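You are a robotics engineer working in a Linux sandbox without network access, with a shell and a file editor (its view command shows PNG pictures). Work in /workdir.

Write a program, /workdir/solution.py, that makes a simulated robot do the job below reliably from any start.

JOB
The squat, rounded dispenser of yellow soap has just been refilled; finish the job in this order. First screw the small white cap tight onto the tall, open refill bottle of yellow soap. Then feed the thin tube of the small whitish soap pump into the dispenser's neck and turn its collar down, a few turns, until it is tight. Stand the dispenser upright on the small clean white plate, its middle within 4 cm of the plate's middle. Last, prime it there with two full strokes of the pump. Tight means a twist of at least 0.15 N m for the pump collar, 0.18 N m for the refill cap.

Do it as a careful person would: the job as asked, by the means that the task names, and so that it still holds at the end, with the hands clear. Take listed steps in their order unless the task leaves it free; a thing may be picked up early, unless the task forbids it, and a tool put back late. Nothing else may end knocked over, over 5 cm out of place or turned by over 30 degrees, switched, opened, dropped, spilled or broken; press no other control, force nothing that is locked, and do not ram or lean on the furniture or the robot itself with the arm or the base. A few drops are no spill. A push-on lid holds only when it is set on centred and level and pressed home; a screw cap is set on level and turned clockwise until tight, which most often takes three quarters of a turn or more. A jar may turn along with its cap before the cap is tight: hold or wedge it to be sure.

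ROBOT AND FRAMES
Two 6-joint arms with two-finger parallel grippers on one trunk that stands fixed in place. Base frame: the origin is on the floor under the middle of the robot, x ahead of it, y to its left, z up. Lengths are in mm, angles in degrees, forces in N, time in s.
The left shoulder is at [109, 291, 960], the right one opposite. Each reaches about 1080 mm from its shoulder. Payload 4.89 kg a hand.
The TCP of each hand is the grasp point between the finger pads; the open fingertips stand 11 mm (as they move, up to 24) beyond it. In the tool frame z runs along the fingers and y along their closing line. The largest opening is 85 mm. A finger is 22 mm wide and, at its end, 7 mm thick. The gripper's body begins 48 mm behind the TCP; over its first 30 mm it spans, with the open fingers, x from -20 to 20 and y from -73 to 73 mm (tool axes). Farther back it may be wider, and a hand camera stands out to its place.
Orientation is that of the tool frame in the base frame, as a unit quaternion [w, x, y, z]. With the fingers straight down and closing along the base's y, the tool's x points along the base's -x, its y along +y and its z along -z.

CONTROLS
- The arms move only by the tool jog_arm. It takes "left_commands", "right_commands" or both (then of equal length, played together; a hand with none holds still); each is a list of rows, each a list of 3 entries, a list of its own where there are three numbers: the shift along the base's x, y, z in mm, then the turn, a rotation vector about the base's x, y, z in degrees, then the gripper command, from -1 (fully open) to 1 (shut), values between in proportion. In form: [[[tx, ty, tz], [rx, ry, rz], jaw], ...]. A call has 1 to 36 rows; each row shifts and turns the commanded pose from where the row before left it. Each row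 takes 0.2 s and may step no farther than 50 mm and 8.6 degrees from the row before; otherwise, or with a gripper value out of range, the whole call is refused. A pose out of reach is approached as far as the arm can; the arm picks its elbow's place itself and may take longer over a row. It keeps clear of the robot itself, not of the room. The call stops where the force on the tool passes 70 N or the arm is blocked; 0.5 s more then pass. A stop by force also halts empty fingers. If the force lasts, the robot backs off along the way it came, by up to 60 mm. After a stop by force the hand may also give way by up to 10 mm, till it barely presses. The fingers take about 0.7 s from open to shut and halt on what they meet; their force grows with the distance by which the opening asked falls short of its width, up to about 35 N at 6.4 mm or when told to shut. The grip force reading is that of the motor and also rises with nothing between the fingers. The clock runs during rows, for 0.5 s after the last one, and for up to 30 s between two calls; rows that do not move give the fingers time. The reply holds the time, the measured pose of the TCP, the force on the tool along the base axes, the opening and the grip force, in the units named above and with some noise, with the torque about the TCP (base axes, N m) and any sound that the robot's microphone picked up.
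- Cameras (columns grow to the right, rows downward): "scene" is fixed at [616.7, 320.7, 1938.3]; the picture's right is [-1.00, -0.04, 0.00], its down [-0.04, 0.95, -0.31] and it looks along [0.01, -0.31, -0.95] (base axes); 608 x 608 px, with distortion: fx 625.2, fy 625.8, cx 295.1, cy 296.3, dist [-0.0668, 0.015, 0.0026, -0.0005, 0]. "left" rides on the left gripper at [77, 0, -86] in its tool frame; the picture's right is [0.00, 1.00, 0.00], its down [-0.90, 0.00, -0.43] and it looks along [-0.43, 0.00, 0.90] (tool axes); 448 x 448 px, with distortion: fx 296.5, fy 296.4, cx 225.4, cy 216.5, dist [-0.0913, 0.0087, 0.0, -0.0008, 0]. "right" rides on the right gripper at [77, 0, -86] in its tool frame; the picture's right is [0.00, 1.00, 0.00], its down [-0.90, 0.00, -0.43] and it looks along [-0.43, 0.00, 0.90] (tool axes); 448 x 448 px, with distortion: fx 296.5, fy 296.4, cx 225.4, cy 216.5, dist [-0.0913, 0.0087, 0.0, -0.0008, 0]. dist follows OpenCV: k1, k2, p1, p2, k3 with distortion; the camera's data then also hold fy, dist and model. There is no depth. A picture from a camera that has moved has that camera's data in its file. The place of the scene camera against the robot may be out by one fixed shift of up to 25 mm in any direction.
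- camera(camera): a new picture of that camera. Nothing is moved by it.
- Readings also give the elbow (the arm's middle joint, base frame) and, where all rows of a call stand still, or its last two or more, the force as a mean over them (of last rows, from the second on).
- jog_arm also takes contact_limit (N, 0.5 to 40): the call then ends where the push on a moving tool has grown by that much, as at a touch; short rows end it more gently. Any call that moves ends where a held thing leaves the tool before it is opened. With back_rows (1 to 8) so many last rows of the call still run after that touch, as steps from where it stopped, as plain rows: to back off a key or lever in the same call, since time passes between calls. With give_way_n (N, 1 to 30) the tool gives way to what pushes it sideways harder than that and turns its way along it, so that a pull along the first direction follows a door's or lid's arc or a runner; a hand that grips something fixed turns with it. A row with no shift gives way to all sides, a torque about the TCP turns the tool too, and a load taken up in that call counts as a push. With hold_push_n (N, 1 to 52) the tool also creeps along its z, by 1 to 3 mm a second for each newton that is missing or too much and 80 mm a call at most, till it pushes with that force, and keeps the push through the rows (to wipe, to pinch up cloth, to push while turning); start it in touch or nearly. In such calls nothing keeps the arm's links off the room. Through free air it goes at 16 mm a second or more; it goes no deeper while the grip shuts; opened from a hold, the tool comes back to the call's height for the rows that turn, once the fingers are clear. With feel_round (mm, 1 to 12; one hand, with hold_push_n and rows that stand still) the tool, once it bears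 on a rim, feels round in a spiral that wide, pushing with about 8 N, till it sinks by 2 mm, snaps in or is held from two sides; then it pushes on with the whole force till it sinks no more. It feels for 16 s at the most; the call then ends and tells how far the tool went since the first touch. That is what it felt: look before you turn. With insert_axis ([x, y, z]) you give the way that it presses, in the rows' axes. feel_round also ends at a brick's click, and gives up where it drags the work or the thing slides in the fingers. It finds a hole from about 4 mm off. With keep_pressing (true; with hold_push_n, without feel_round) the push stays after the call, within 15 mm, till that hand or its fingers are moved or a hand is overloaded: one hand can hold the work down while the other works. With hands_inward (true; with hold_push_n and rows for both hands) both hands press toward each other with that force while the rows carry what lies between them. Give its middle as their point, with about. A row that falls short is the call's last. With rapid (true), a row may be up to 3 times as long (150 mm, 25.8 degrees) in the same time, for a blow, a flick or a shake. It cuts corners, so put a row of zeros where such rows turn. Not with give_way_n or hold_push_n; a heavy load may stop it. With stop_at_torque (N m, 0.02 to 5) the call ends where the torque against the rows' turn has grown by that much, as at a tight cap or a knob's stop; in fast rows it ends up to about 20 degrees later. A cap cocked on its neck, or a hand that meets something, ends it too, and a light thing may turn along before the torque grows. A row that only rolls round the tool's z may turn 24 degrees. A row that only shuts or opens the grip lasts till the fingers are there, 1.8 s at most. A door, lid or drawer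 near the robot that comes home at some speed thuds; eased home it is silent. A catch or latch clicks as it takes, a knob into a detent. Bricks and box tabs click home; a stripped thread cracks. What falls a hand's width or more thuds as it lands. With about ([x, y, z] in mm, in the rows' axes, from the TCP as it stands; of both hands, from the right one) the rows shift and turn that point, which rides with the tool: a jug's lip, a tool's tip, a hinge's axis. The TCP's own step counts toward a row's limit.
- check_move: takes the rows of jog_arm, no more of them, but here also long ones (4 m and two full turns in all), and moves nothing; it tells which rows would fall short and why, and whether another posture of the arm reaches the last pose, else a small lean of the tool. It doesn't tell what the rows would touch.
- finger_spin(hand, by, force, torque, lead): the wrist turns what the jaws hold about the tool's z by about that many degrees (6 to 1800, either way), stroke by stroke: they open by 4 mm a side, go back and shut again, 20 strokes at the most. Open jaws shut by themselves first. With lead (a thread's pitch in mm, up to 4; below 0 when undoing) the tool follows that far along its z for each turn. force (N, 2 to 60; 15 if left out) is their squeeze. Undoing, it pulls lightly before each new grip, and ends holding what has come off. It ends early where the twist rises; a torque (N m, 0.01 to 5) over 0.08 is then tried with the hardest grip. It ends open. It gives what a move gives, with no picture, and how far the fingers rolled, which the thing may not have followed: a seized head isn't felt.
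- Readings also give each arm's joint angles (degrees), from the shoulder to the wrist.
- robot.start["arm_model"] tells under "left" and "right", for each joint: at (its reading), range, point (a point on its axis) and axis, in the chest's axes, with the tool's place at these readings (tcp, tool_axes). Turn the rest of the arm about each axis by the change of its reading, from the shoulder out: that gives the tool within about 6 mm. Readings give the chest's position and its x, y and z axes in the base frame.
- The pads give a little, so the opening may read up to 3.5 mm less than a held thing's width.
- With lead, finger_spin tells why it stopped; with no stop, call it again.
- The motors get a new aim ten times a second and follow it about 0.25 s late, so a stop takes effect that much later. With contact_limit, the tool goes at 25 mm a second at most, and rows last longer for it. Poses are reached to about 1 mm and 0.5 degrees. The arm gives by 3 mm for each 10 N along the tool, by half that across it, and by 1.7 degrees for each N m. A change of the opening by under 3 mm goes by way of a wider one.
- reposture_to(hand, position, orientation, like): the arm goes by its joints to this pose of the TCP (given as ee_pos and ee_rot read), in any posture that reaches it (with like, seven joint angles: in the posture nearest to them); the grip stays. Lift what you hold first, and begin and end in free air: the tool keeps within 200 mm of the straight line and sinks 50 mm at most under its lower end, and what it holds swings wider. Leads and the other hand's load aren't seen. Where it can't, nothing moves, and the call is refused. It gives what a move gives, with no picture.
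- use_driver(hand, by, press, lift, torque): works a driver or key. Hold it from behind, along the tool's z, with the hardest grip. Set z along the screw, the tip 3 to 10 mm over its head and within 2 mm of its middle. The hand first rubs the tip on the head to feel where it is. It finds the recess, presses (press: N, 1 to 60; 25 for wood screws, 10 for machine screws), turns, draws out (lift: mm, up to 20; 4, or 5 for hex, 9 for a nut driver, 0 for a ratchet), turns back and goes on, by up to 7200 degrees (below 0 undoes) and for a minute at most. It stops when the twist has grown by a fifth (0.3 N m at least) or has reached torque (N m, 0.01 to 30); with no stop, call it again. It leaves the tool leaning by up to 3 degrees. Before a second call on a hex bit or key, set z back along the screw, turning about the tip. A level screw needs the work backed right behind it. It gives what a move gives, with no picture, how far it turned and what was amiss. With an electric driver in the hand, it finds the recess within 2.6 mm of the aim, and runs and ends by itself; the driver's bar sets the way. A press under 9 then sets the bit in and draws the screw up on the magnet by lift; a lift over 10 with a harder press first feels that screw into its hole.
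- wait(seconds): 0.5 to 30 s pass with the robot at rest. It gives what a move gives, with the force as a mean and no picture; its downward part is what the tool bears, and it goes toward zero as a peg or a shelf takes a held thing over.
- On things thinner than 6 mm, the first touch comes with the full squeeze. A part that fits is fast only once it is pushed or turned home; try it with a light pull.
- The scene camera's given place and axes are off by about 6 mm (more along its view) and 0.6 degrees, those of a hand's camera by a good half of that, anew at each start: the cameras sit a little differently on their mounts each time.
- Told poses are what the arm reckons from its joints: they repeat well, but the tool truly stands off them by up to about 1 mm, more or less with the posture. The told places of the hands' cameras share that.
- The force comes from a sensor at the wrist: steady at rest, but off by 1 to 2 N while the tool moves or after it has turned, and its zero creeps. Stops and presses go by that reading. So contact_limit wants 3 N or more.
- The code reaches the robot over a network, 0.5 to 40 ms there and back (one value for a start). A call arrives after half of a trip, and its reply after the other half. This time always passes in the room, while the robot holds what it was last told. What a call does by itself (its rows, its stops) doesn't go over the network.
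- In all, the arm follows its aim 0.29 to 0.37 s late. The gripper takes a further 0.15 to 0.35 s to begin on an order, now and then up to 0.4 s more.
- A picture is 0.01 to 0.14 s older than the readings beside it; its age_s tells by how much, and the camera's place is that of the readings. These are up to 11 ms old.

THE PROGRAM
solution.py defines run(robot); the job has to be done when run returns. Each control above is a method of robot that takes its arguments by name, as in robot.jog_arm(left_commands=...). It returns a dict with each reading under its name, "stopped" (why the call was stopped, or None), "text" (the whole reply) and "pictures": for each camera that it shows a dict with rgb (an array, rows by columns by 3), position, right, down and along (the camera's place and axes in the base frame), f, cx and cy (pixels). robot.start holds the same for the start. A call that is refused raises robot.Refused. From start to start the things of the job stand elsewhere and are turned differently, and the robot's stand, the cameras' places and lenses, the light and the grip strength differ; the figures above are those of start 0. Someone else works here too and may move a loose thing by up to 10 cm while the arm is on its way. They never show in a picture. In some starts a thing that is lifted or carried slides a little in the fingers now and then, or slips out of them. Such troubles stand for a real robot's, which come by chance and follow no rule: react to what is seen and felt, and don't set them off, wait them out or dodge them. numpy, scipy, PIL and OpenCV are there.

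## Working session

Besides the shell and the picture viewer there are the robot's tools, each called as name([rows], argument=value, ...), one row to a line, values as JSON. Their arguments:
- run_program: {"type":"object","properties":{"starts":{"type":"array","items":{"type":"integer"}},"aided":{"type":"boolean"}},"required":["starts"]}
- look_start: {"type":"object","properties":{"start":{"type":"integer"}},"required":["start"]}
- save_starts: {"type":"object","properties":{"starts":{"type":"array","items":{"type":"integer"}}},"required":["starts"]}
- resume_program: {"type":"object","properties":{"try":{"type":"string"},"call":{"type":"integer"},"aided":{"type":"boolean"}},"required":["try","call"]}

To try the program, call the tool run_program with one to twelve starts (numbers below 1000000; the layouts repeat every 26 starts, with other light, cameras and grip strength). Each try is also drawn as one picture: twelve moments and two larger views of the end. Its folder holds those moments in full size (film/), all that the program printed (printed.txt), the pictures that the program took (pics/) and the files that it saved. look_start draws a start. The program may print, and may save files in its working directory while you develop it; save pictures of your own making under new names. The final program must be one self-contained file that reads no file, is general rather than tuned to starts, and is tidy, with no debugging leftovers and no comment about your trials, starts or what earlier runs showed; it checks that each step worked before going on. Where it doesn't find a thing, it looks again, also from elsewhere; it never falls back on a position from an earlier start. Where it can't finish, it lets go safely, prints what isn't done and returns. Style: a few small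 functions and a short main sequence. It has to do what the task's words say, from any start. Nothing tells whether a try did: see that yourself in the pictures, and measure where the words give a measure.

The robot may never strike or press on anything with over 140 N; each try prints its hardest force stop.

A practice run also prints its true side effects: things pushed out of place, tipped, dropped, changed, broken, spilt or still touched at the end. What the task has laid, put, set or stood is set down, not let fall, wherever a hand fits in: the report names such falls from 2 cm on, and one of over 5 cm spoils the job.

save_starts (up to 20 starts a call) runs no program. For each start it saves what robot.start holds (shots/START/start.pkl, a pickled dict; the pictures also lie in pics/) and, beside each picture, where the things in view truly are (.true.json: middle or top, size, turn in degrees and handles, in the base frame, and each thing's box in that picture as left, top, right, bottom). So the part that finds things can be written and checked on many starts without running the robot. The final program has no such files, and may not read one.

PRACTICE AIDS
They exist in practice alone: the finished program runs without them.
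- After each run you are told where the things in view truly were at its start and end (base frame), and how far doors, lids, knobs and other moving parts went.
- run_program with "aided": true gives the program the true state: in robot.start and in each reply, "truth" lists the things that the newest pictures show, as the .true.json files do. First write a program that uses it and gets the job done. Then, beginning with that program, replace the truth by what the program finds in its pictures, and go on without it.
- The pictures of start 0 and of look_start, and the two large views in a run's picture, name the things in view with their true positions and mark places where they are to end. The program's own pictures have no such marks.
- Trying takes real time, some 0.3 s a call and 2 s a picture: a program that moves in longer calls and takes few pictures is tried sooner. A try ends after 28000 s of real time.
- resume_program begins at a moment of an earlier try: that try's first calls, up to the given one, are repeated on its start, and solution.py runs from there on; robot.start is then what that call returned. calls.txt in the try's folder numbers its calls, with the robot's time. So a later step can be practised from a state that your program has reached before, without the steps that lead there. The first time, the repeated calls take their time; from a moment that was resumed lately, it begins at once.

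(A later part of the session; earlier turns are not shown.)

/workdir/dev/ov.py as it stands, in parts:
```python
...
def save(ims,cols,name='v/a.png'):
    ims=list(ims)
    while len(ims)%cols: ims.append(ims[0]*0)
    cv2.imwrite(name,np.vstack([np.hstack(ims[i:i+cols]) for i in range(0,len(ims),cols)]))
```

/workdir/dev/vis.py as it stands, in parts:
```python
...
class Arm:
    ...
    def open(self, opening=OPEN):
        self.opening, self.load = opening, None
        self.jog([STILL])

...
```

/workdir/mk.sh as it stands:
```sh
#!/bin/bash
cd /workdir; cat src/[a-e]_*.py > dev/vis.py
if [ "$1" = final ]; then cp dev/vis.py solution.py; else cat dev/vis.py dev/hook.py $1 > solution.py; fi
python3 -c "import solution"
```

run_program(starts=[3000,3001,3002,3003,3004,3005,3006,3007,3008,3009,3010,3011])

```text
start 3000: the program ran to its end; ended at 376 s after 202 calls; force stops 0; side effects: none; picture: runs/025_start3000/film.png
truly, at the start (base frame, mm): soap refill bottle middle [740.0, -12.0, 993.0], turned -135.0 degrees; soap dispenser middle [754.0, 269.0, 965.0], turned 71.0 degrees; side plate top [940.0, 80.0, 906.0], turned -90.0 degrees; soap pump middle [703.0, 351.0, 912.0], slid to -0.0 (shut 0.0, open 11.0); pump collar middle [785.0, 358.0, 914.0], turned -89.0 degrees
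truly, at the end (base frame, mm): soap refill bottle middle [740.0, -12.0, 993.0], turned -135.0 degrees; soap dispenser middle [942.0, 77.0, 972.0], turned -19.0 degrees; side plate top [940.0, 80.0, 906.0], turned -90.0 degrees; soap pump middle [942.0, 83.0, 1062.0], slid to -0.0 (shut 0.0, open 11.0)
truly, parts that move: soap pump slides from 0 (shut) to 11 (open) mm: -0 at the start, -0 to 11 on the way, -0 at the end; dishwasher program dial turns from 0 (shut) to 240 (open) degrees: 0 at the start, 0 to 0 on the way, 0 at the end; dishwasher power button slides from 0 (shut) to 2 (open) mm: -0 at the start, -0 to -0 on the way, -0 at the end; dishwasher start button slides from 0 (shut) to 2 (open) mm: -0 at the start, -0 to -0 on the way, -0 at the end; kitchen scale tare button slides from 0 (shut) to 2 (open) mm: -0 at the start, -0 to -0 on the way, -0 at the end; kettle switch turns from 0 (shut) to 14 (open) degrees: 0 at the start, 0 to 0 on the way, 0 at the end; top right drawer unit drawer slides from 0 (shut) to 575 (open) mm: 0 at the start, 0 to 0 on the way, 0 at the end; dial turns from 0 (shut) to 355 (open) degrees: 0 at the start, 0 to 0 on the way, 0 at the end

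start 3001: the program ran to its end; ended at 357 s after 183 calls; force stops 0; side effects: none; picture: runs/025_start3001/film.png
truly, at the start (base frame, mm): soap refill bottle middle [636.0, -105.0, 993.0], turned 110.0 degrees; soap dispenser middle [657.0, 69.0, 965.0], turned 142.0 degrees; side plate top [890.0, 80.0, 906.0], turned -90.0 degrees; soap pump middle [653.0, 351.0, 912.0], slid to -0.0 (shut 0.0, open 11.0); refill cap middle [680.0, -250.0, 909.0], turned -90.0 degrees
truly, at the end (base frame, mm): soap refill bottle middle [636.0, -105.0, 993.0], turned 111.0 degrees; soap dispenser middle [890.0, 79.0, 972.0], turned -179.0 degrees; side plate top [890.0, 80.0, 906.0], turned -90.0 degrees; soap pump middle [889.0, 84.0, 1062.0], slid to -0.0 (shut 0.0, open 11.0)
truly, parts that move: soap pump slides from 0 (shut) to 11 (open) mm: -0 at the start, -0 to 11 on the way, -0 at the end; dishwasher program dial turns from 0 (shut) to 240 (open) degrees: 0 at the start, 0 to 0 on the way, 0 at the end; dishwasher power button slides from 0 (shut) to 2 (open) mm: -0 at the start, -0 to -0 on the way, -0 at the end; dishwasher start button slides from 0 (shut) to 2 (open) mm: -0 at the start, -0 to -0 on the way, -0 at the end; kitchen scale tare button slides from 0 (shut) to 2 (open) mm: -0 at the start, -0 to -0 on the way, -0 at the end; top right drawer unit drawer slides from 0 (shut) to 575 (open) mm: 0 at the start, 0 to 0 on the way, 0 at the end; kettle switch turns from 0 (shut) to 14 (open) degrees: 0 at the start, 0 to 0 on the way, 0 at the end; dial turns from 0 (shut) to 355 (open) degrees: 0 at the start, 0 to 0 on the way, 0 at the end

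start 3002: the program ran to its end; ended at 363 s after 184 calls; force stops 0; side effects: none; picture: runs/025_start3002/film.png
truly, at the start (base frame, mm): soap refill bottle middle [615.0, -222.0, 993.0], turned 111.0 degrees; soap dispenser middle [516.0, 122.0, 965.0], turned 62.0 degrees; side plate top [762.0, 58.0, 906.0], turned -14.0 degrees; soap pump middle [603.0, 301.0, 912.0], slid to -0.0 (shut 0.0, open 11.0); pump collar middle [685.0, 308.0, 914.0], turned -89.0 degrees
truly, at the end (base frame, mm): soap refill bottle middle [615.0, -223.0, 993.0], turned 110.0 degrees; soap dispenser middle [761.0, 56.0, 972.0], turned 1.0 degrees; side plate top [762.0, 58.0, 906.0], turned -14.0 degrees; soap pump middle [766.0, 58.0, 1062.0], slid to -0.0 (shut 0.0, open 11.0); refill cap middle [615.0, -223.0, 1079.0], turned 109.0 degrees
truly, parts that move: soap pump slides from 0 (shut) to 11 (open) mm: -0 at the start, -0 to 11 on the way, -0 at the end; dishwasher program dial turns from 0 (shut) to 240 (open) degrees: 0 at the start, 0 to 0 on the way, 0 at the end; dishwasher power button slides from 0 (shut) to 2 (open) mm: -0 at the start, -0 to -0 on the way, -0 at the end; kitchen scale tare button slides from 0 (shut) to 2 (open) mm: -0 at the start, -0 to -0 on the way, -0 at the end; top right drawer unit drawer slides from 0 (shut) to 575 (open) mm: 0 at the start, 0 to 0 on the way, 0 at the end; kettle switch turns from 0 (shut) to 14 (open) degrees: 0 at the start, 0 to 0 on the way, 0 at the end; kettle lid turns from 0 (shut) to 82 (open) degrees: -0 at the start, -0 to -0 on the way, -0 at the end

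start 3003: the program ran to its end; ended at 353 s after 190 calls; force stops 0; side effects: none; picture: runs/025_start3003/film.png
truly, at the start (base frame, mm): soap refill bottle middle [518.0, -292.0, 993.0], turned 127.0 degrees; soap dispenser middle [522.0, 153.0, 965.0], turned 101.0 degrees; side plate top [804.0, 26.0, 906.0], turned -2.0 degrees; soap pump middle [603.0, 251.0, 912.0], slid to -0.0 (shut 0.0, open 11.0); refill cap middle [630.0, -350.0, 909.0], turned -90.0 degrees; pump collar middle [685.0, 258.0, 914.0], turned -89.0 degrees; dishwasher program dial middle [498.0, 242.0, 777.0], turned to 0.0 degrees (shut 0.0, open 240.0)
truly, at the end (base frame, mm): soap refill bottle middle [517.0, -293.0, 993.0], turned 127.0 degrees; soap dispenser middle [801.0, 30.0, 972.0], turned 159.0 degrees; soap pump middle [795.0, 29.0, 1062.0], slid to -0.0 (shut 0.0, open 11.0); refill cap middle [517.0, -293.0, 1079.0], turned 155.0 degrees
truly, parts that move: soap pump slides from 0 (shut) to 11 (open) mm: -0 at the start, -0 to 11 on the way, -0 at the end; dishwasher program dial turns from 0 (shut) to 240 (open) degrees: 0 at the start, 0 to 0 on the way, 0 at the end; kitchen scale tare button slides from 0 (shut) to 2 (open) mm: -0 at the start, -0 to -0 on the way, -0 at the end; top right drawer unit drawer slides from 0 (shut) to 575 (open) mm: 0 at the start, 0 to 0 on the way, 0 at the end; second right drawer unit drawer slides from 0 (shut) to 575 (open) mm: 0 at the start, 0 to 0 on the way, 0 at the end; dishwasher start button slides from 0 (shut) to 2 (open) mm: -0 at the start, -0 to -0 on the way, -0 at the end

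start 3004: the program ran to its end; ended at 462 s after 264 calls; force stops 0; side effects: none; picture: runs/025_start3004/film.png
truly, at the start (base frame, mm): soap refill bottle middle [708.0, -349.0, 993.0], turned 171.0 degrees; soap dispenser middle [653.0, 220.0, 965.0], turned 68.0 degrees; side plate top [880.0, 114.0, 906.0], turned -107.0 degrees; soap pump middle [653.0, 351.0, 912.0], slid to -0.0 (shut 0.0, open 11.0); refill cap middle [680.0, -250.0, 909.0], turned -90.0 degrees
truly, at the end (base frame, mm): soap refill bottle middle [709.0, -350.0, 993.0], turned 172.0 degrees; soap dispenser middle [874.0, 108.0, 972.0], turned 40.0 degrees; soap pump middle [873.0, 113.0, 1062.0], slid to -0.0 (shut 0.0, open 11.0); refill cap middle [709.0, -350.0, 1079.0], turned -90.0 degrees
truly, parts that move: soap pump slides from 0 (shut) to 11 (open) mm: -0 at the start, -0 to 11 on the way, -0 at the end; dishwasher program dial turns from 0 (shut) to 240 (open) degrees: 0 at the start, 0 to 0 on the way, 0 at the end; dishwasher power button slides from 0 (shut) to 2 (open) mm: -0 at the start, -0 to -0 on the way, -0 at the end; dishwasher start button slides from 0 (shut) to 2 (open) mm: -0 at the start, -0 to -0 on the way, -0 at the end; kitchen scale tare button slides from 0 (shut) to 2 (open) mm: -0 at the start, -0 to -0 on the way, -0 at the end; top right drawer unit drawer slides from 0 (shut) to 575 (open) mm: 0 at the start, 0 to 0 on the way, 0 at the end; kettle switch turns from 0 (shut) to 14 (open) degrees: 0 at the start, 0 to 0 on the way, 0 at the end; kettle lid turns from 0 (shut) to 82 (open) degrees: -0 at the start, -0 to -0 on the way, -0 at the end
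fit_pump: the pump does not go over the neck

start 3005: the program ran to its end; ended at 432 s after 231 calls; force stops 0; side effects: none; picture: runs/025_start3005/film.png
truly, at the start (base frame, mm): soap refill bottle middle [695.0, -98.0, 993.0], turned 8.0 degrees; soap dispenser middle [659.0, 15.0, 965.0], turned 60.0 degrees; side plate top [890.0, 30.0, 906.0], turned -90.0 degrees; soap pump middle [653.0, 301.0, 912.0], slid to -0.0 (shut 0.0, open 11.0)
truly, at the end (base frame, mm): soap refill bottle middle [694.0, -98.0, 993.0], turned 7.0 degrees; soap dispenser middle [888.0, 29.0, 972.0], turned -1.0 degrees; side plate top [890.0, 30.0, 906.0], turned -90.0 degrees; soap pump middle [885.0, 34.0, 1062.0], slid to -0.0 (shut 0.0, open 11.0)
truly, parts that move: soap pump slides from 0 (shut) to 11 (open) mm: -0 at the start, -0 to 11 on the way, -0 at the end; dishwasher program dial turns from 0 (shut) to 240 (open) degrees: 0 at the start, 0 to 0 on the way, 0 at the end; dishwasher power button slides from 0 (shut) to 2 (open) mm: -0 at the start, -0 to -0 on the way, -0 at the end; dishwasher start button slides from 0 (shut) to 2 (open) mm: -0 at the start, -0 to -0 on the way, -0 at the end; kitchen scale tare button slides from 0 (shut) to 2 (open) mm: -0 at the start, -0 to -0 on the way, -0 at the end; kettle switch turns from 0 (shut) to 14 (open) degrees: 0 at the start, 0 to 0 on the way, 0 at the end; dial turns from 0 (shut) to 355 (open) degrees: 0 at the start, 0 to 0 on the way, 0 at the end

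start 3006: the program ran to its end; ended at 325 s after 174 calls; force stops 0; side effects: none; picture: runs/025_start3006/film.png
truly, at the start (base frame, mm): soap refill bottle middle [630.0, -146.0, 993.0], turned 79.0 degrees; soap dispenser middle [563.0, 186.0, 965.0], turned -46.0 degrees; side plate top [795.0, 78.0, 906.0], turned 4.0 degrees; soap pump middle [603.0, 351.0, 912.0], slid to -0.0 (shut 0.0, open 11.0)
truly, at the end (base frame, mm): soap refill bottle middle [629.0, -146.0, 993.0], turned 78.0 degrees; soap dispenser middle [795.0, 77.0, 972.0], turned -20.0 degrees; side plate top [795.0, 78.0, 906.0], turned 4.0 degrees; soap pump middle [791.0, 73.0, 1062.0], slid to -0.0 (shut 0.0, open 11.0); refill cap middle [629.0, -146.0, 1079.0], turned 129.0 degrees
truly, parts that move: soap pump slides from 0 (shut) to 11 (open) mm: -0 at the start, -0 to 11 on the way, -0 at the end; dishwasher program dial turns from 0 (shut) to 240 (open) degrees: 0 at the start, 0 to 0 on the way, 0 at the end; kitchen scale tare button slides from 0 (shut) to 2 (open) mm: -0 at the start, -0 to -0 on the way, -0 at the end; top right drawer unit drawer slides from 0 (shut) to 575 (open) mm: 0 at the start, 0 to 0 on the way, 0 at the end; kettle lid turns from 0 (shut) to 82 (open) degrees: -0 at the start, -0 to -0 on the way, -0 at the end; kettle switch turns from 0 (shut) to 14 (open) degrees: 0 at the start, 0 to 0 on the way, 0 at the end; dishwasher start button slides from 0 (shut) to 2 (open) mm: -0 at the start, -0 to -0 on the way, -0 at the end

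start 3007: the program ran to its end; ended at 311 s after 173 calls; force stops 0; side effects: none; picture: runs/025_start3007/film.png
truly, at the start (base frame, mm): soap refill bottle middle [582.0, -189.0, 993.0], turned -171.0 degrees; soap dispenser middle [605.0, 100.0, 965.0], turned -123.0 degrees; side plate top [802.0, 60.0, 906.0], turned 168.0 degrees; soap pump middle [603.0, 301.0, 912.0], slid to -0.0 (shut 0.0, open 11.0); pump collar middle [685.0, 308.0, 914.0], turned -89.0 degrees
truly, at the end (base frame, mm): soap refill bottle middle [582.0, -190.0, 993.0], turned -172.0 degrees; soap dispenser middle [801.0, 58.0, 972.0], turned -40.0 degrees; side plate top [802.0, 60.0, 906.0], turned 168.0 degrees; soap pump middle [796.0, 56.0, 1062.0], slid to -0.0 (shut 0.0, open 11.0); refill cap middle [582.0, -190.0, 1079.0], turned -165.0 degrees
truly, parts that move: soap pump slides from 0 (shut) to 11 (open) mm: -0 at the start, -0 to 11 on the way, -0 at the end; dishwasher program dial turns from 0 (shut) to 240 (open) degrees: 0 at the start, 0 to 0 on the way, 0 at the end; dishwasher power button slides from 0 (shut) to 2 (open) mm: -0 at the start, -0 to -0 on the way, -0 at the end; kitchen scale tare button slides from 0 (shut) to 2 (open) mm: -0 at the start, -0 to -0 on the way, -0 at the end; top right drawer unit drawer slides from 0 (shut) to 575 (open) mm: 0 at the start, 0 to 0 on the way, 0 at the end; kettle switch turns from 0 (shut) to 14 (open) degrees: 0 at the start, 0 to 0 on the way, 0 at the end; second right drawer unit drawer slides from 0 (shut) to 575 (open) mm: 0 at the start, 0 to 0 on the way, 0 at the end

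start 3008: the program ran to its end; ended at 345 s after 183 calls; force stops 0; side effects: none; picture: runs/025_start3008/film.png
truly, at the start (base frame, mm): soap refill bottle middle [591.0, -193.0, 993.0], turned 80.0 degrees; soap dispenser middle [572.0, -40.0, 965.0], turned 114.0 degrees; side plate top [797.0, 74.0, 906.0], turned -96.0 degrees; soap pump middle [653.0, 301.0, 912.0], slid to -0.0 (shut 0.0, open 11.0)
truly, at the end (base frame, mm): soap refill bottle middle [591.0, -193.0, 993.0], turned 80.0 degrees; soap dispenser middle [796.0, 73.0, 972.0], turned 0.0 degrees; side plate top [797.0, 74.0, 906.0], turned -96.0 degrees; soap pump middle [795.0, 79.0, 1062.0], slid to -0.0 (shut 0.0, open 11.0); refill cap middle [591.0, -193.0, 1079.0], turned -170.0 degrees
truly, parts that move: soap pump slides from 0 (shut) to 11 (open) mm: -0 at the start, -0 to 11 on the way, -0 at the end; dishwasher program dial turns from 0 (shut) to 240 (open) degrees: 0 at the start, 0 to 0 on the way, 0 at the end; dishwasher power button slides from 0 (shut) to 2 (open) mm: -0 at the start, -0 to -0 on the way, -0 at the end; kitchen scale tare button slides from 0 (shut) to 2 (open) mm: -0 at the start, -0 to -0 on the way, -0 at the end; top right drawer unit drawer slides from 0 (shut) to 575 (open) mm: 0 at the start, 0 to 0 on the way, 0 at the end; kettle switch turns from 0 (shut) to 14 (open) degrees: 0 at the start, 0 to 0 on the way, 0 at the end

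start 3009: the program ran to its end; ended at 296 s after 167 calls; force stops 0; side effects: none; picture: runs/025_start3009/film.png
truly, at the start (base frame, mm): soap refill bottle middle [515.0, -156.0, 993.0], turned -103.0 degrees; soap dispenser middle [535.0, 0.0, 965.0], turned -177.0 degrees; side plate top [848.0, 121.0, 906.0], turned 93.0 degrees; soap pump middle [603.0, 351.0, 912.0], slid to -0.0 (shut 0.0, open 11.0); refill cap middle [630.0, -250.0, 909.0], turned -90.0 degrees; kitchen scale tare button middle [779.0, -355.0, 919.0], slid to -0.0 (shut 0.0, open 2.0); funnel middle [855.0, -115.0, 962.0], turned -90.0 degrees
truly, at the end (base frame, mm): soap refill bottle middle [515.0, -158.0, 993.0], turned -106.0 degrees; soap dispenser middle [849.0, 121.0, 972.0], turned -179.0 degrees; side plate top [848.0, 121.0, 906.0], turned 93.0 degrees; soap pump middle [848.0, 126.0, 1062.0], slid to -0.0 (shut 0.0, open 11.0); refill cap middle [515.0, -158.0, 1079.0], turned 178.0 degrees
truly, parts that move: soap pump slides from 0 (shut) to 11 (open) mm: -0 at the start, -0 to 11 on the way, -0 at the end; kitchen scale tare button slides from 0 (shut) to 2 (open) mm: -0 at the start, -0 to -0 on the way, -0 at the end; dishwasher program dial turns from 0 (shut) to 240 (open) degrees: 0 at the start, 0 to 0 on the way, 0 at the end; kettle switch turns from 0 (shut) to 14 (open) degrees: 0 at the start, 0 to 0 on the way, 0 at the end; top right drawer unit drawer slides from 0 (shut) to 575 (open) mm: 0 at the start, 0 to 0 on the way, 0 at the end; second right drawer unit drawer slides from 0 (shut) to 575 (open) mm: 0 at the start, 0 to 0 on the way, 0 at the end

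start 3010: the program ran to its end; ended at 342 s after 170 calls; force stops 0; side effects: none; picture: runs/025_start3010/film.png
truly, at the start (base frame, mm): soap refill bottle middle [740.0, -105.0, 993.0], turned 150.0 degrees; soap dispenser middle [638.0, 140.0, 965.0], turned 81.0 degrees; side plate top [858.0, 83.0, 906.0], turned -90.0 degrees; soap pump middle [703.0, 301.0, 912.0], slid to -0.0 (shut 0.0, open 11.0); refill cap middle [730.0, -300.0, 909.0], turned -90.0 degrees
truly, at the end (base frame, mm): soap refill bottle middle [740.0, -106.0, 993.0], turned 145.0 degrees; soap dispenser middle [858.0, 82.0, 972.0], turned -19.0 degrees; side plate top [858.0, 83.0, 906.0], turned -90.0 degrees; soap pump middle [863.0, 83.0, 1062.0], slid to -0.0 (shut 0.0, open 11.0)
truly, parts that move: soap pump slides from 0 (shut) to 11 (open) mm: -0 at the start, -0 to 11 on the way, -0 at the end; dishwasher program dial turns from 0 (shut) to 240 (open) degrees: 0 at the start, 0 to 0 on the way, 0 at the end; dishwasher power button slides from 0 (shut) to 2 (open) mm: -0 at the start, -0 to -0 on the way, -0 at the end; dishwasher start button slides from 0 (shut) to 2 (open) mm: -0 at the start, -0 to -0 on the way, -0 at the end; kitchen scale tare button slides from 0 (shut) to 2 (open) mm: -0 at the start, -0 to -0 on the way, -0 at the end; kettle switch turns from 0 (shut) to 14 (open) degrees: 0 at the start, 0 to 0 on the way, 0 at the end

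start 3011: the program ran to its end; ended at 343 s after 192 calls; force stops 0; side effects: none; picture: runs/025_start3011/film.png
truly, at the start (base frame, mm): soap refill bottle middle [553.0, -239.0, 993.0], turned -73.0 degrees; soap dispenser middle [575.0, 91.0, 965.0], turned -43.0 degrees; side plate top [790.0, 48.0, 906.0], turned -65.0 degrees; soap pump middle [603.0, 301.0, 912.0], slid to -0.0 (shut 0.0, open 11.0)
truly, at the end (base frame, mm): soap refill bottle middle [552.0, -240.0, 993.0], turned -76.0 degrees; soap dispenser middle [790.0, 48.0, 972.0], turned -19.0 degrees; side plate top [790.0, 48.0, 906.0], turned -65.0 degrees; soap pump middle [787.0, 43.0, 1062.0], slid to -0.0 (shut 0.0, open 11.0); refill cap middle [552.0, -240.0, 1079.0], turned 87.0 degrees
truly, parts that move: soap pump slides from 0 (shut) to 11 (open) mm: -0 at the start, -0 to 11 on the way, -0 at the end; dishwasher program dial turns from 0 (shut) to 240 (open) degrees: 0 at the start, 0 to 0 on the way, 0 at the end; dishwasher power button slides from 0 (shut) to 2 (open) mm: -0 at the start, -0 to -0 on the way, -0 at the end; kitchen scale tare button slides from 0 (shut) to 2 (open) mm: -0 at the start, -0 to -0 on the way, -0 at the end; top right drawer unit drawer slides from 0 (shut) to 575 (open) mm: 0 at the start, 0 to 0 on the way, 0 at the end; kettle switch turns from 0 (shut) to 14 (open) degrees: 0 at the start, 0 to 0 on the way, 0 at the end; second right drawer unit drawer slides from 0 (shut) to 575 (open) mm: 0 at the start, 0 to 0 on the way, 0 at the end
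```

View /workdir/runs/025_start3004/film.png

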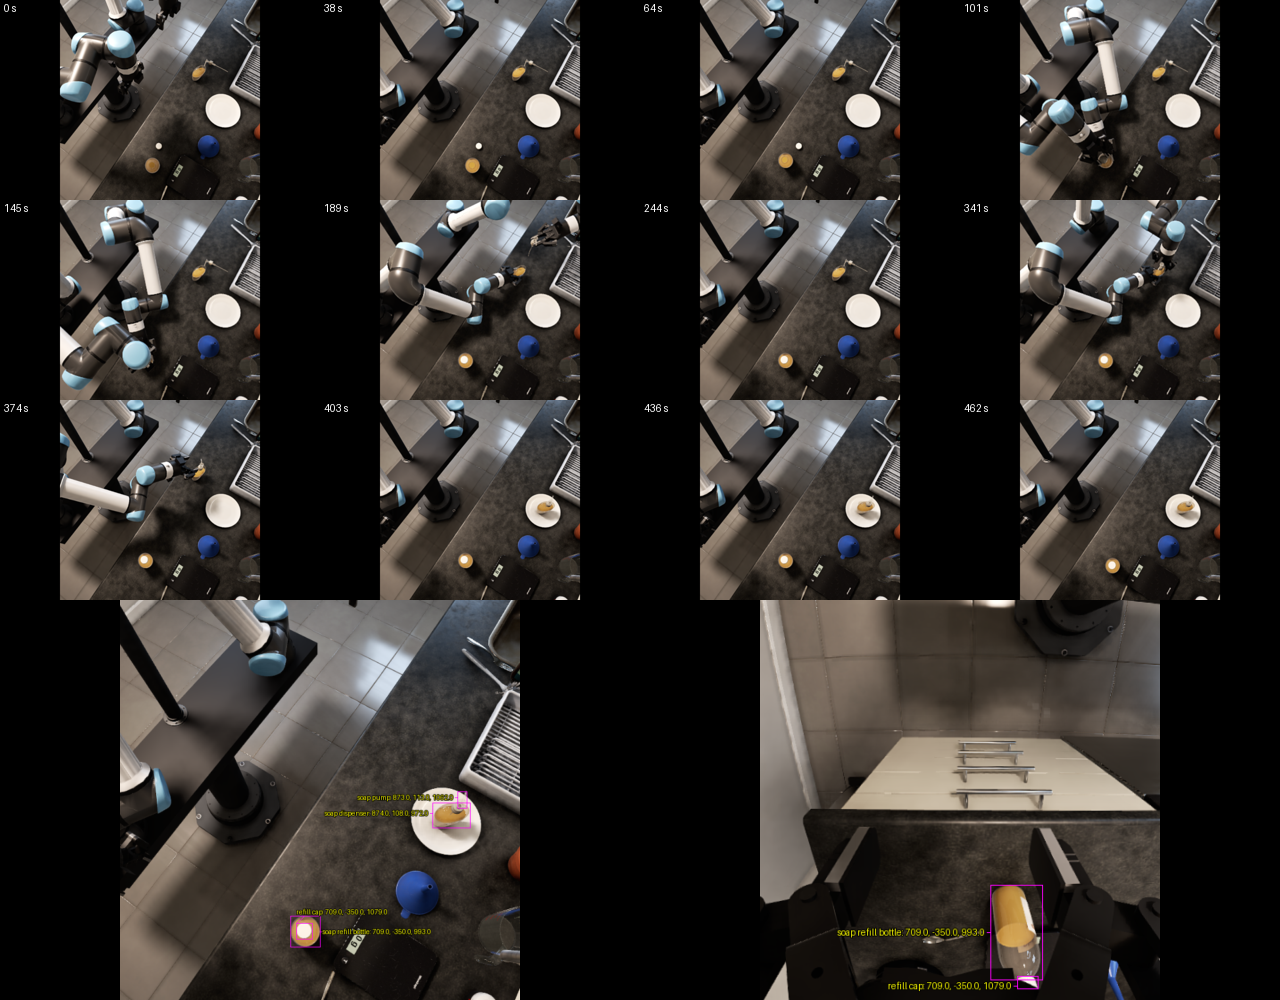

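```bash
cd /workdir && ls runs/025_start3004 runs/025_start3004/film; ls runs/025_start3004/pics | grep png | tr '\n' ' '; sed -n 95,175p runs/025_start3004/calls.txt | cut -c1-200
```

```text
runs/025_start3004:
calls.txt
film
film.png
pics
printed.txt
solution.py

runs/025_start3004/film:
00_0s.png
01_38s.png
02_64s.png
03_101s.png
04_145s.png
05_189s.png
06_244s.png
07_341s.png
08_374s.png
09_403s.png
10_436s.png
11_462s.png
000_left.png 000_right.png 000_scene.png 003_scene.png 005_left.png 007_left.png 010_left.png 012_left.png 016_right.png 018_right.png 021_right.png 023_right.png 025_scene.png 026_scene.png 027_scene.png 028_scene.png 031_scene.png 033_left.png 045_scene.png 048_scene.png 050_left.png 055_right.png 058_scene.png 060_right.png 067_right.png 069_right.png 071_right.png 113_scene.png 114_scene.png 116_scene.png 118_right.png 123_left.png 125_scene.png 127_left.png 133_left.png 135_left.png 137_left.png 143_left.png 145_left.png 147_left.png 152_left.png 155_left.png 157_left.png 171_scene.png 172_scene.png 174_scene.png 176_right.png 180_left.png 182_scene.png 184_left.png 189_left.png 192_left.png 197_left.png 199_left.png 205_left.png 244_scene.png 246_scene.png 248_right.png 253_scene.png 254_right.png 256_scene.png 257_right.png 259_scene.png 264_scene.png 265_scene.png 267_left.png 284_scene.png 286_scene.png 288_left.png 297_scene.png 298_scene.png 95 165.5 s camera
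96 167.4 s jog_arm
97 167.5 s camera
98 170.0 s jog_arm
99 171.8 s jog_arm
100 174.9 s jog_arm
101 174.9 s camera
102 176.8 s jog_arm
103 176.9 s camera
104 179.1 s jog_arm
105 179.1 s camera
106 181.6 s jog_arm
107 183.5 s jog_arm
108 185.5 s jog_arm
109 189.2 s jog_arm
110 189.2 s camera
111 190.8 s jog_arm
112 190.8 s camera
113 192.2 s jog_arm
114 192.3 s camera
115 194.4 s jog_arm
116 196.1 s jog_arm
117 197.7 s jog_arm
118 199.2 s jog_arm
119 199.2 s camera
120 200.8 s jog_arm
121 200.8 s camera
122 202.2 s jog_arm
123 202.2 s camera
124 204.4 s jog_arm
125 206.1 s jog_arm
126 207.7 s jog_arm
127 209.2 s jog_arm
128 209.2 s camera
129 210.8 s jog_arm
130 210.9 s camera
131 212.2 s jog_arm
132 212.3 s camera
133 214.4 s jog_arm
134 216.2 s jog_arm
135 218.0 s jog_arm
136 223.0 s jog_arm
137 229.3 s jog_arm
138 230.5 s jog_arm
139 232.7 s jog_arm
140 235.4 s jog_arm
141 236.6 s jog_arm
142 238.8 s jog_arm
143 242.9 s jog_arm
144 242.9 s camera
145 244.0 s camera
146 248.3 s jog_arm
147 248.3 s camera
148 250.4 s jog_arm
149 250.4 s camera
150 252.9 s jog_arm
151 254.8 s jog_arm
152 257.9 s jog_arm
153 258.0 s camera
154 259.9 s jog_arm
155 259.9 s camera
156 262.1 s jog_arm
157 262.1 s camera
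158 264.6 s jog_arm
159 266.7 s jog_arm
160 268.5 s jog_arm
161 272.2 s jog_arm
162 272.2 s camera
163 273.8 s jog_arm
164 273.8 s camera
165 275.6 s jog_arm
166 278.2 s jog_arm
167 280.5 s jog_arm
168 282.2 s jog_arm
169 282.2 s camera
170 284.4 s jog_arm
171 284.4 s camera
172 286.2 s jog_arm
173 288.4 s jog_arm
174 290.5 s jog_arm
175 292.0 s jog_arm
```

```bash
cd /workdir && cat dev/pv.py; cat dev/b3.py; python3 - <<'E'
from PIL import Image
fs='123 133 135 137 143 152 189 192 197 199 205 180'.split()
W=Image.new('RGB',(448*4,448*3))
for i,f in enumerate(fs): W.paste(Image.open(f'runs/025_start3004/pics/{f}_left.png'),(448*(i%4),448*(i//4)))
W.save('v/a.png')
E
sed -n 175,200p runs/025_start3004/calls.txt; ls runs/025_start3005/pics | grep png | tr '\n' ' '
```

```text
import sys; sys.path.insert(0,'dev')
import pickle, glob, vis, ov
from vis import *
np.set_printoptions(precision=1,suppress=True,linewidth=200)
NAMES = {'bottle': 'soap refill bottle', 'dispenser': 'soap dispenser', 'cap': 'refill cap', 'pump': 'soap pump', 'plate': 'side plate'}
def logs(pat):
    for d in sorted(glob.glob('runs/'+pat)):
        try: L=pickle.load(open(d+'/log.pkl','rb'))
        except FileNotFoundError: continue
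        for i,e in enumerate(L): e['id']=d[5:].replace('start','')+':%d'%i; yield e
def view(e):
    cover=np.vstack([Arm(None,None,h).spheres(a['pose'],a['opening']) for h,a in e['arms'].items()])
    return View(e['pic'],e['scene_fix'] if e['cam']=='scene' else e['arms'][e['cam']]['fix'],cover)
def tpose(e,name):
    t=e['truth'].get(NAMES[name])
    if not t: return None
    if name=='pump':
        z=-np.array(t['axis']); z/=norm(z); h=np.array(t['handles'][0]); x=np.array(t['centre'])-h; x-=z*(x@z); x/=norm(x)
        P=shift(h-44*z); P[:3,:3]=np.c_[x,np.cross(z,x),z]; return P
    if name=='plate': return shift([*t.get('top',t.get('centre'))[:2],900])
    return shift([*t['centre'][:2],t['foot_top_z'][0]])@turn(t['yaw']*Z*(name=='dispenser'))
def full(e,extra=()):
    v=view(e); im=np.array(e['pic']['rgb'])[:,:,::-1].copy()
    cs=cv2.findContours((v.layers['clear']<1).astype(np.uint8),cv2.RETR_LIST,cv2.CHAIN_APPROX_NONE)[0]; cv2.drawContours(im,cs,-1,(0,0,255),1)
    T=list(e['things'].items())+[(a['load'],a['pose']@a['hold']) for a in e['arms'].values() if a['load'] and a['load'] not in e['things']]+list(extra)
    for n,p in T:
        if (at(p)-at(v.pose))@v.pose[:3,2]<30: continue
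        pts,_=outline(v,SHAPES[n],p)
        if len(pts):
            for q in v.pixels(apply(p,pts))[::2]: cv2.circle(im,(int(round(q[0])),int(round(q[1]))),0,(0,255,0),-1)
    if e['cam']=='scene':
        for q in (v.pixels(e['clutter'][:,:3]) if len(e['clutter']) else []): cv2.circle(im,(int(q[0]),int(q[1])),2,(255,0,255),-1)
    im=cv2.resize(im,(448,448),interpolation=cv2.INTER_AREA)
    cv2.putText(im,e['id']+' '+e['cam']+' '+'>'.join(e['where'].split('>')[-2:]),(3,14),0,.5,(255,255,0),1); return im
if __name__=='__main__':
    import re
    E=[e for e in logs(sys.argv[1]) if re.search(sys.argv[2],e['id']+' '+e['where']+' ')]
    E=eval('E[%s]'%(sys.argv[3] if len(sys.argv)>3 else ':12')); ov.save([full(e) for e in E],min(4,len(E)))
# in-hand benchmark
import sys; sys.path.insert(0,'dev')
from pv import *
import os
F='dev/inhand.pkl'
if len(sys.argv)>2 or not os.path.exists(F):
    E=[e for pat in ('01[4-9]*','02*','03*') for e in logs(pat) if e['where'].endswith('inspect_load') and e['truth']]; pickle.dump(E,open(F,'wb'))
E=pickle.load(open(F,'rb')); name=sys.argv[1] if len(sys.argv)>1 else 'cap'
def cases(name):
    for e in E:
        a=e['arms'][e['cam']]
        if a['load']!=name or e['id'] in('021_1026:21','021_1026:22'): continue
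        P=a['pose']@a['hold']; T=tpose(e,name)
        if T is None or norm(at(T-P))>15: continue
        if name=='cap': T[2,3]=e['truth']['refill cap']['centre'][2]-9
        yield e,View(e['pic'],a['fix']),P,T,a['pose']
if __name__=='__main__':
    rng=np.random.default_rng(0); R=[]
    for e,v,P,T,tool in cases(name):
        for size in (0,4):
            an=rng.uniform(0,7); G=shift(size*tool[:3,:3]@[np.cos(an),0,np.sin(an)])@P
            p=(find_held_cap if name=='cap' else find_held_pump)(v,G); pt=TUBE_END if name=='pump' else 0*Z
            R.append((e['id'],size,None if p is None else norm((apply(p,pt)-apply(T,pt))[:2]),norm((apply(G,pt)-apply(T,pt))[:2])))
    for size in (0,4):
        S=[r for r in R if r[1]==size]; ok=[r for r in S if r[2] is not None]
        print(size,'found',len(ok),'of',len(S),'err',np.percentile([r[2] for r in ok],(50,90,100)),'prior',np.percentile([r[3] for r in S],(50,90,100)),[r[0] for r in ok if r[2]>4])
        if not size: print(' none:',' '.join(r[0] for r in S if r[2] is None))
175 292.0 s jog_arm
176 292.0 s camera
177 293.6 s jog_arm
178 300.3 s jog_arm
179 306.0 s jog_arm
180 307.2 s jog_arm
181 309.0 s jog_arm
182 313.1 s jog_arm
183 315.0 s jog_arm
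184 316.4 s jog_arm
185 320.6 s jog_arm
186 321.9 s jog_arm
187 323.7 s jog_arm
188 326.1 s jog_arm
189 328.0 s jog_arm
190 330.0 s jog_arm
191 333.8 s jog_arm
192 335.2 s jog_arm
193 337.1 s jog_arm
194 339.5 s jog_arm
195 341.4 s jog_arm
196 343.2 s jog_arm
197 346.7 s jog_arm
198 347.9 s jog_arm
199 349.1 s jog_arm
200 350.4 s jog_arm
000_left.png 000_right.png 000_scene.png 004_scene.png 006_left.png 008_left.png 011_left.png 013_left.png 017_right.png 019_right.png 022_right.png 024_right.png 026_scene.png 027_scene.png 028_scene.png 029_scene.png 031_scene.png 033_right.png 045_scene.png 047_scene.png 049_left.png 054_right.png 057_scene.png 059_right.png 065_right.png 108_scene.png 109_scene.png 111_scene.png 113_right.png 124_scene.png 126_scene.png 128_right.png 133_left.png 135_scene.png 137_left.png 143_left.png 145_left.png 191_scene.png 193_scene.png 195_right.png 205_scene.png 207_scene.png 209_left.png 214_scene.png 215_left.png 217_scene.png 218_left.png 220_scene.png 225_scene.png 226_scene.png 228_left.png 248_scene.png 250_scene.png 252_left.png 261_scene.png 262_scene.png 
```

View /workdir/v/a.png

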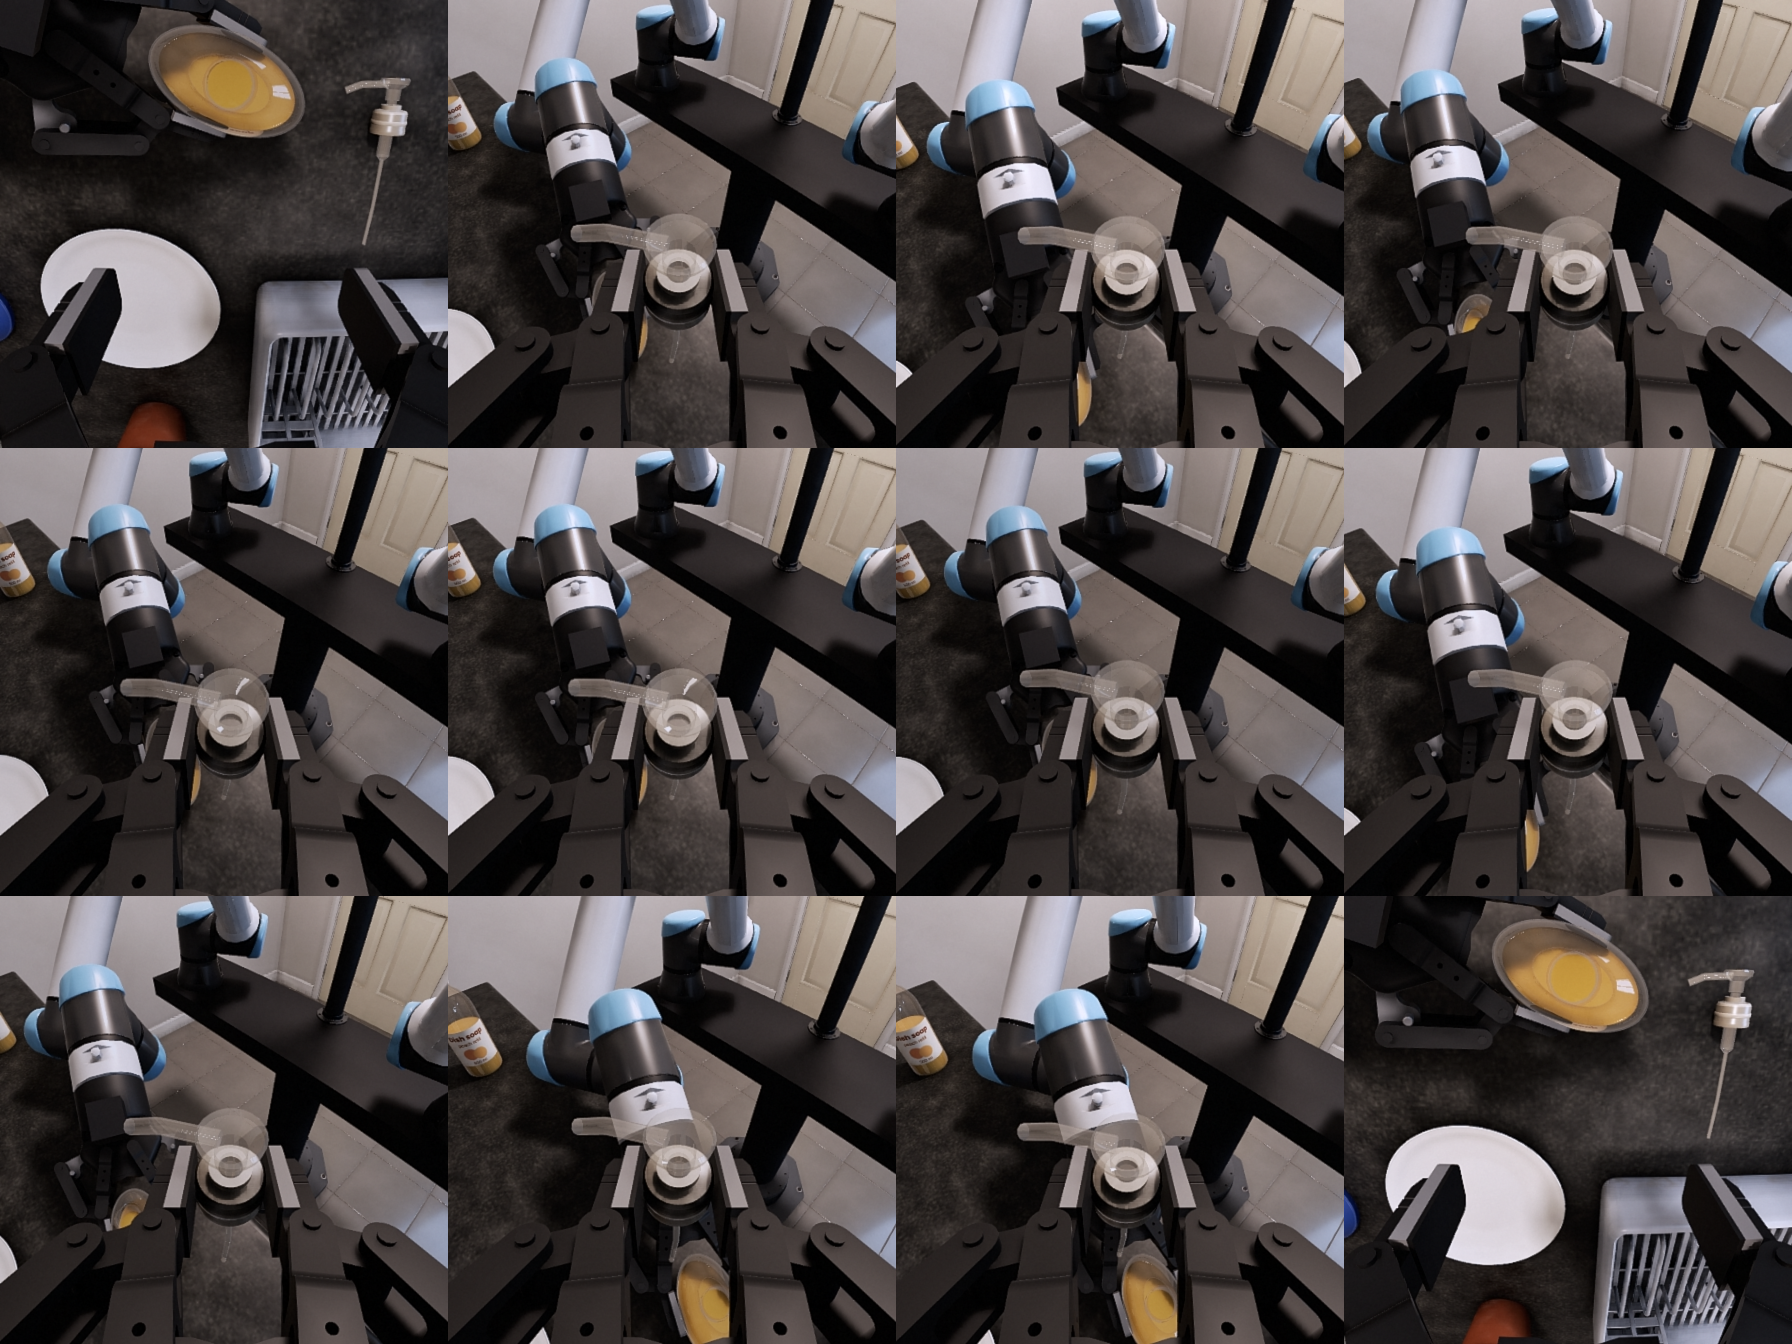

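```bash
cd /workdir && cp solution.py dev/final_025.py && ./mk.sh && cat dev/hook.py tr.sh
```

```text
# ================= development hooks =================
import pickle, time as _time, traceback as _tb
np.set_printoptions(precision=1, suppress=True, linewidth=200)
_NAMES = {'bottle': 'soap refill bottle', 'dispenser': 'soap dispenser', 'cap': 'refill cap', 'pump': 'soap pump', 'plate': 'side plate'}
_G = {'truth': {}, 'pics': [], 'cell': None, 't': 0, 'f': None}
def _log(*a):
    print('%6.1f' % _G['t'], *a, file=_G['f'], flush=True)
def _true(name):
    t = _G['truth'].get(_NAMES.get(name))
    if not t: return None
    if name == 'pump':
        return np.array(t['handles'][0]) + 44 * np.array(t['axis'])
    if name == 'plate': return np.array([*t.get('top', t.get('centre'))[:2], 900.])
    return np.array([*t['centre'][:2], t['foot_top_z'][0]])
def _tinfo(name):
    t = _G['truth'].get(_NAMES.get(name)) or {}
    return {k: t[k] for k in ('yaw', 'tilt', 'axis', 'now') if k in t}
class _Spy:
    def __init__(s, r):
        s.r = r; s.start = r.start; s.Refused = r.Refused; s.note(r.start)
    def note(s, rep):
        for t in rep.get('truth') or []: _G['truth'][t['name']] = t
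        _G['t'] = rep.get('t', _G['t'])
    def where(s):
        return '>'.join(f.name for f in _tb.extract_stack()[:-2] if f.name not in ('run', 'attempt', 'jog', 'w', '<module>', 'view') and 'solution' in f.filename)
    def camera(s, **k):
        rep = s.r.camera(**k); s.note(rep); c = _G['cell']
        _G['pics'].append(dict(cam=k['camera'], pic=rep['pictures'][k['camera']], truth=dict(_G['truth']), where=s.where(), things=dict(c.things), t=_G['t'], edge=c.edge, clutter=c.clutter, scene_fix=c.scene_fix, mounted=dict(c.mounted),
            arms={a.side: dict(pose=a.pose, opening=a.opening, load=a.load, hold=a.hold, fix=a.camera_fix) for a in c.arms}))
        _log('PIC', len(_G['pics']) - 1, k['camera'], s.where())
        return rep
    def jog_arm(s, **k):
        rep = s.r.jog_arm(**k); s.note(rep); h = 'left' if 'left_commands' in k else 'right'
        a = _G['cell'].arms[h == 'right']; ex = ''
        if a.load and _true(a.load) is not None:
            P = Arm(None, rep, h).pose; ex = '%s err %s %s' % (a.load, at(P @ a.hold) - _true(a.load), list(_tinfo(a.load).values()))
        snd = [l for l in rep['text'].split('\n') if not l.startswith(('left_', 'right_', 'chest', 't:')) and 'joints allow' not in l and 'stopped in' not in l and not l.startswith('truth')]
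        _log(h[0], s.where(), len(k[h + '_commands']), rep[h + '_ee_pos'], 'F', rep[h + '_ft_force'], 'Mz', rep[h + '_moment'][2], 'w', rep[h + '_width'], 'j7', rep[h + '_joint angles'][-1], ex, (rep['stopped'] or '')[:110], str(snd)[:200] if snd else '')
        return rep
    def __getattr__(s, n): return getattr(s.r, n)
def _wrap(name, after):
    f = globals()[name]
    def w(*a, **k):
        t = _time.process_time(); r = f(*a, **k); after(r, _time.process_time() - t, *a, **k); return r
    globals()[name] = w
def _after_find(r, dt, view, name, *a, **k):
    tr = _true(name)
    _log('   find', name, None if r is None else (at(r), int(bearing(r[:3, 2 if name == 'pump' else 0])), 'q%.2f' % fit(view, SHAPES[name], r, on_counter(SHAPES[name], r))[1]), '' if r is None or tr is None else 'err %s' % (at(r) - tr), _tinfo(name) or '')
_wrap('find', _after_find)
_wrap('solve_fix', lambda r, dt, m, *a: _log('   fix', at(r), turn_between(np.eye(4), r).round(2).tolist(), len(m(r)), 'res %.2f' % np.median(abs(m(r)))))
_wrap('map_counter', lambda r, dt, c: _log('   edge', c.edge, len(c.clutter)))
_wrap('find_mouth', lambda r, dt, v, n, p: _log('   mouth', None if r is None else at(r - p)))
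for _n in ('find_held_cap', 'find_held_pump'): _wrap(_n, lambda r, dt, v, p: _log('   in hand', None if r is None else (at(r - p), turn_between(p, r))))
_wrap('soap_level', lambda r, dt, *a: _log('   level', r))
_cf = confirm
def confirm(cell, view, name, tol):
    p, q = best_fit(view, name, [cell.things[name]]); _log('   confirm', name, 'q%.2f' % q, 'd%.1f' % norm(at(p - cell.things[name])), tol)
    return _cf(cell, view, name, tol)
_ci = Cell.__init__
def _init(s, r): _G['cell'] = s; _ci(s, r)
Cell.__init__ = _init
_ti = Trouble.__init__
_run = run
_print = print
def print(*a, **k):
    _print(*a, **k)
    if 'file' not in k: _log('PRINT', *a)
def run(robot):
    _G['f'] = open('trace.txt', 'w')
    try:
        _run(_Spy(robot))
    finally:
        _print('sim time', _G['t']); _G['f'].close()
        pickle.dump(_G['pics'], open('log.pkl', 'wb'))
#!/bin/bash
# tr.sh RUNDIRGLOB PATTERN [width]
for d in runs/$1; do echo "== $d"; sed -e 's/cap_bottle>//; s/fit_pump>//; s/close_vessel>//; s/array(//g; s/, /,/g; s/  */ /g; s/stopped in row/row/; s/the force on the tool changed.*/TOUCH/; s/the torque grew.*/TORQUE/' $d/trace.txt | grep -E "$2" | cut -c1-${3:-200}; done
```

run_program(starts=[3004], aided=true)

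```text
start 3004: the program ran to its end; ended at 367 s after 202 calls; force stops 0; side effects: none; picture: runs/026_start3004/film.png
truly, at the start (base frame, mm): soap refill bottle middle [708.0, -349.0, 993.0], turned 171.0 degrees; soap dispenser middle [653.0, 220.0, 965.0], turned 68.0 degrees; side plate top [880.0, 114.0, 906.0], turned -107.0 degrees; soap pump middle [653.0, 351.0, 912.0], slid to -0.0 (shut 0.0, open 11.0); refill cap middle [680.0, -250.0, 909.0], turned -90.0 degrees
truly, at the end (base frame, mm): soap refill bottle middle [709.0, -349.0, 993.0], turned 173.0 degrees; soap dispenser middle [881.0, 111.0, 972.0], turned 41.0 degrees; soap pump middle [880.0, 117.0, 1062.0], slid to -0.0 (shut 0.0, open 11.0); refill cap middle [709.0, -349.0, 1079.0], turned -89.0 degrees
truly, parts that move: soap pump slides from 0 (shut) to 11 (open) mm: -0 at the start, -0 to 11 on the way, -0 at the end; dishwasher program dial turns from 0 (shut) to 240 (open) degrees: 0 at the start, 0 to 0 on the way, 0 at the end; dishwasher power button slides from 0 (shut) to 2 (open) mm: -0 at the start, -0 to -0 on the way, -0 at the end; dishwasher start button slides from 0 (shut) to 2 (open) mm: -0 at the start, -0 to -0 on the way, -0 at the end; kitchen scale tare button slides from 0 (shut) to 2 (open) mm: -0 at the start, -0 to -0 on the way, -0 at the end; top right drawer unit drawer slides from 0 (shut) to 575 (open) mm: 0 at the start, 0 to 0 on the way, 0 at the end; kettle switch turns from 0 (shut) to 14 (open) degrees: 0 at the start, 0 to 0 on the way, 0 at the end; kettle lid turns from 0 (shut) to 82 (open) degrees: -0 at the start, -0 to -0 on the way, -0 at the end
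sim time 366.3
```

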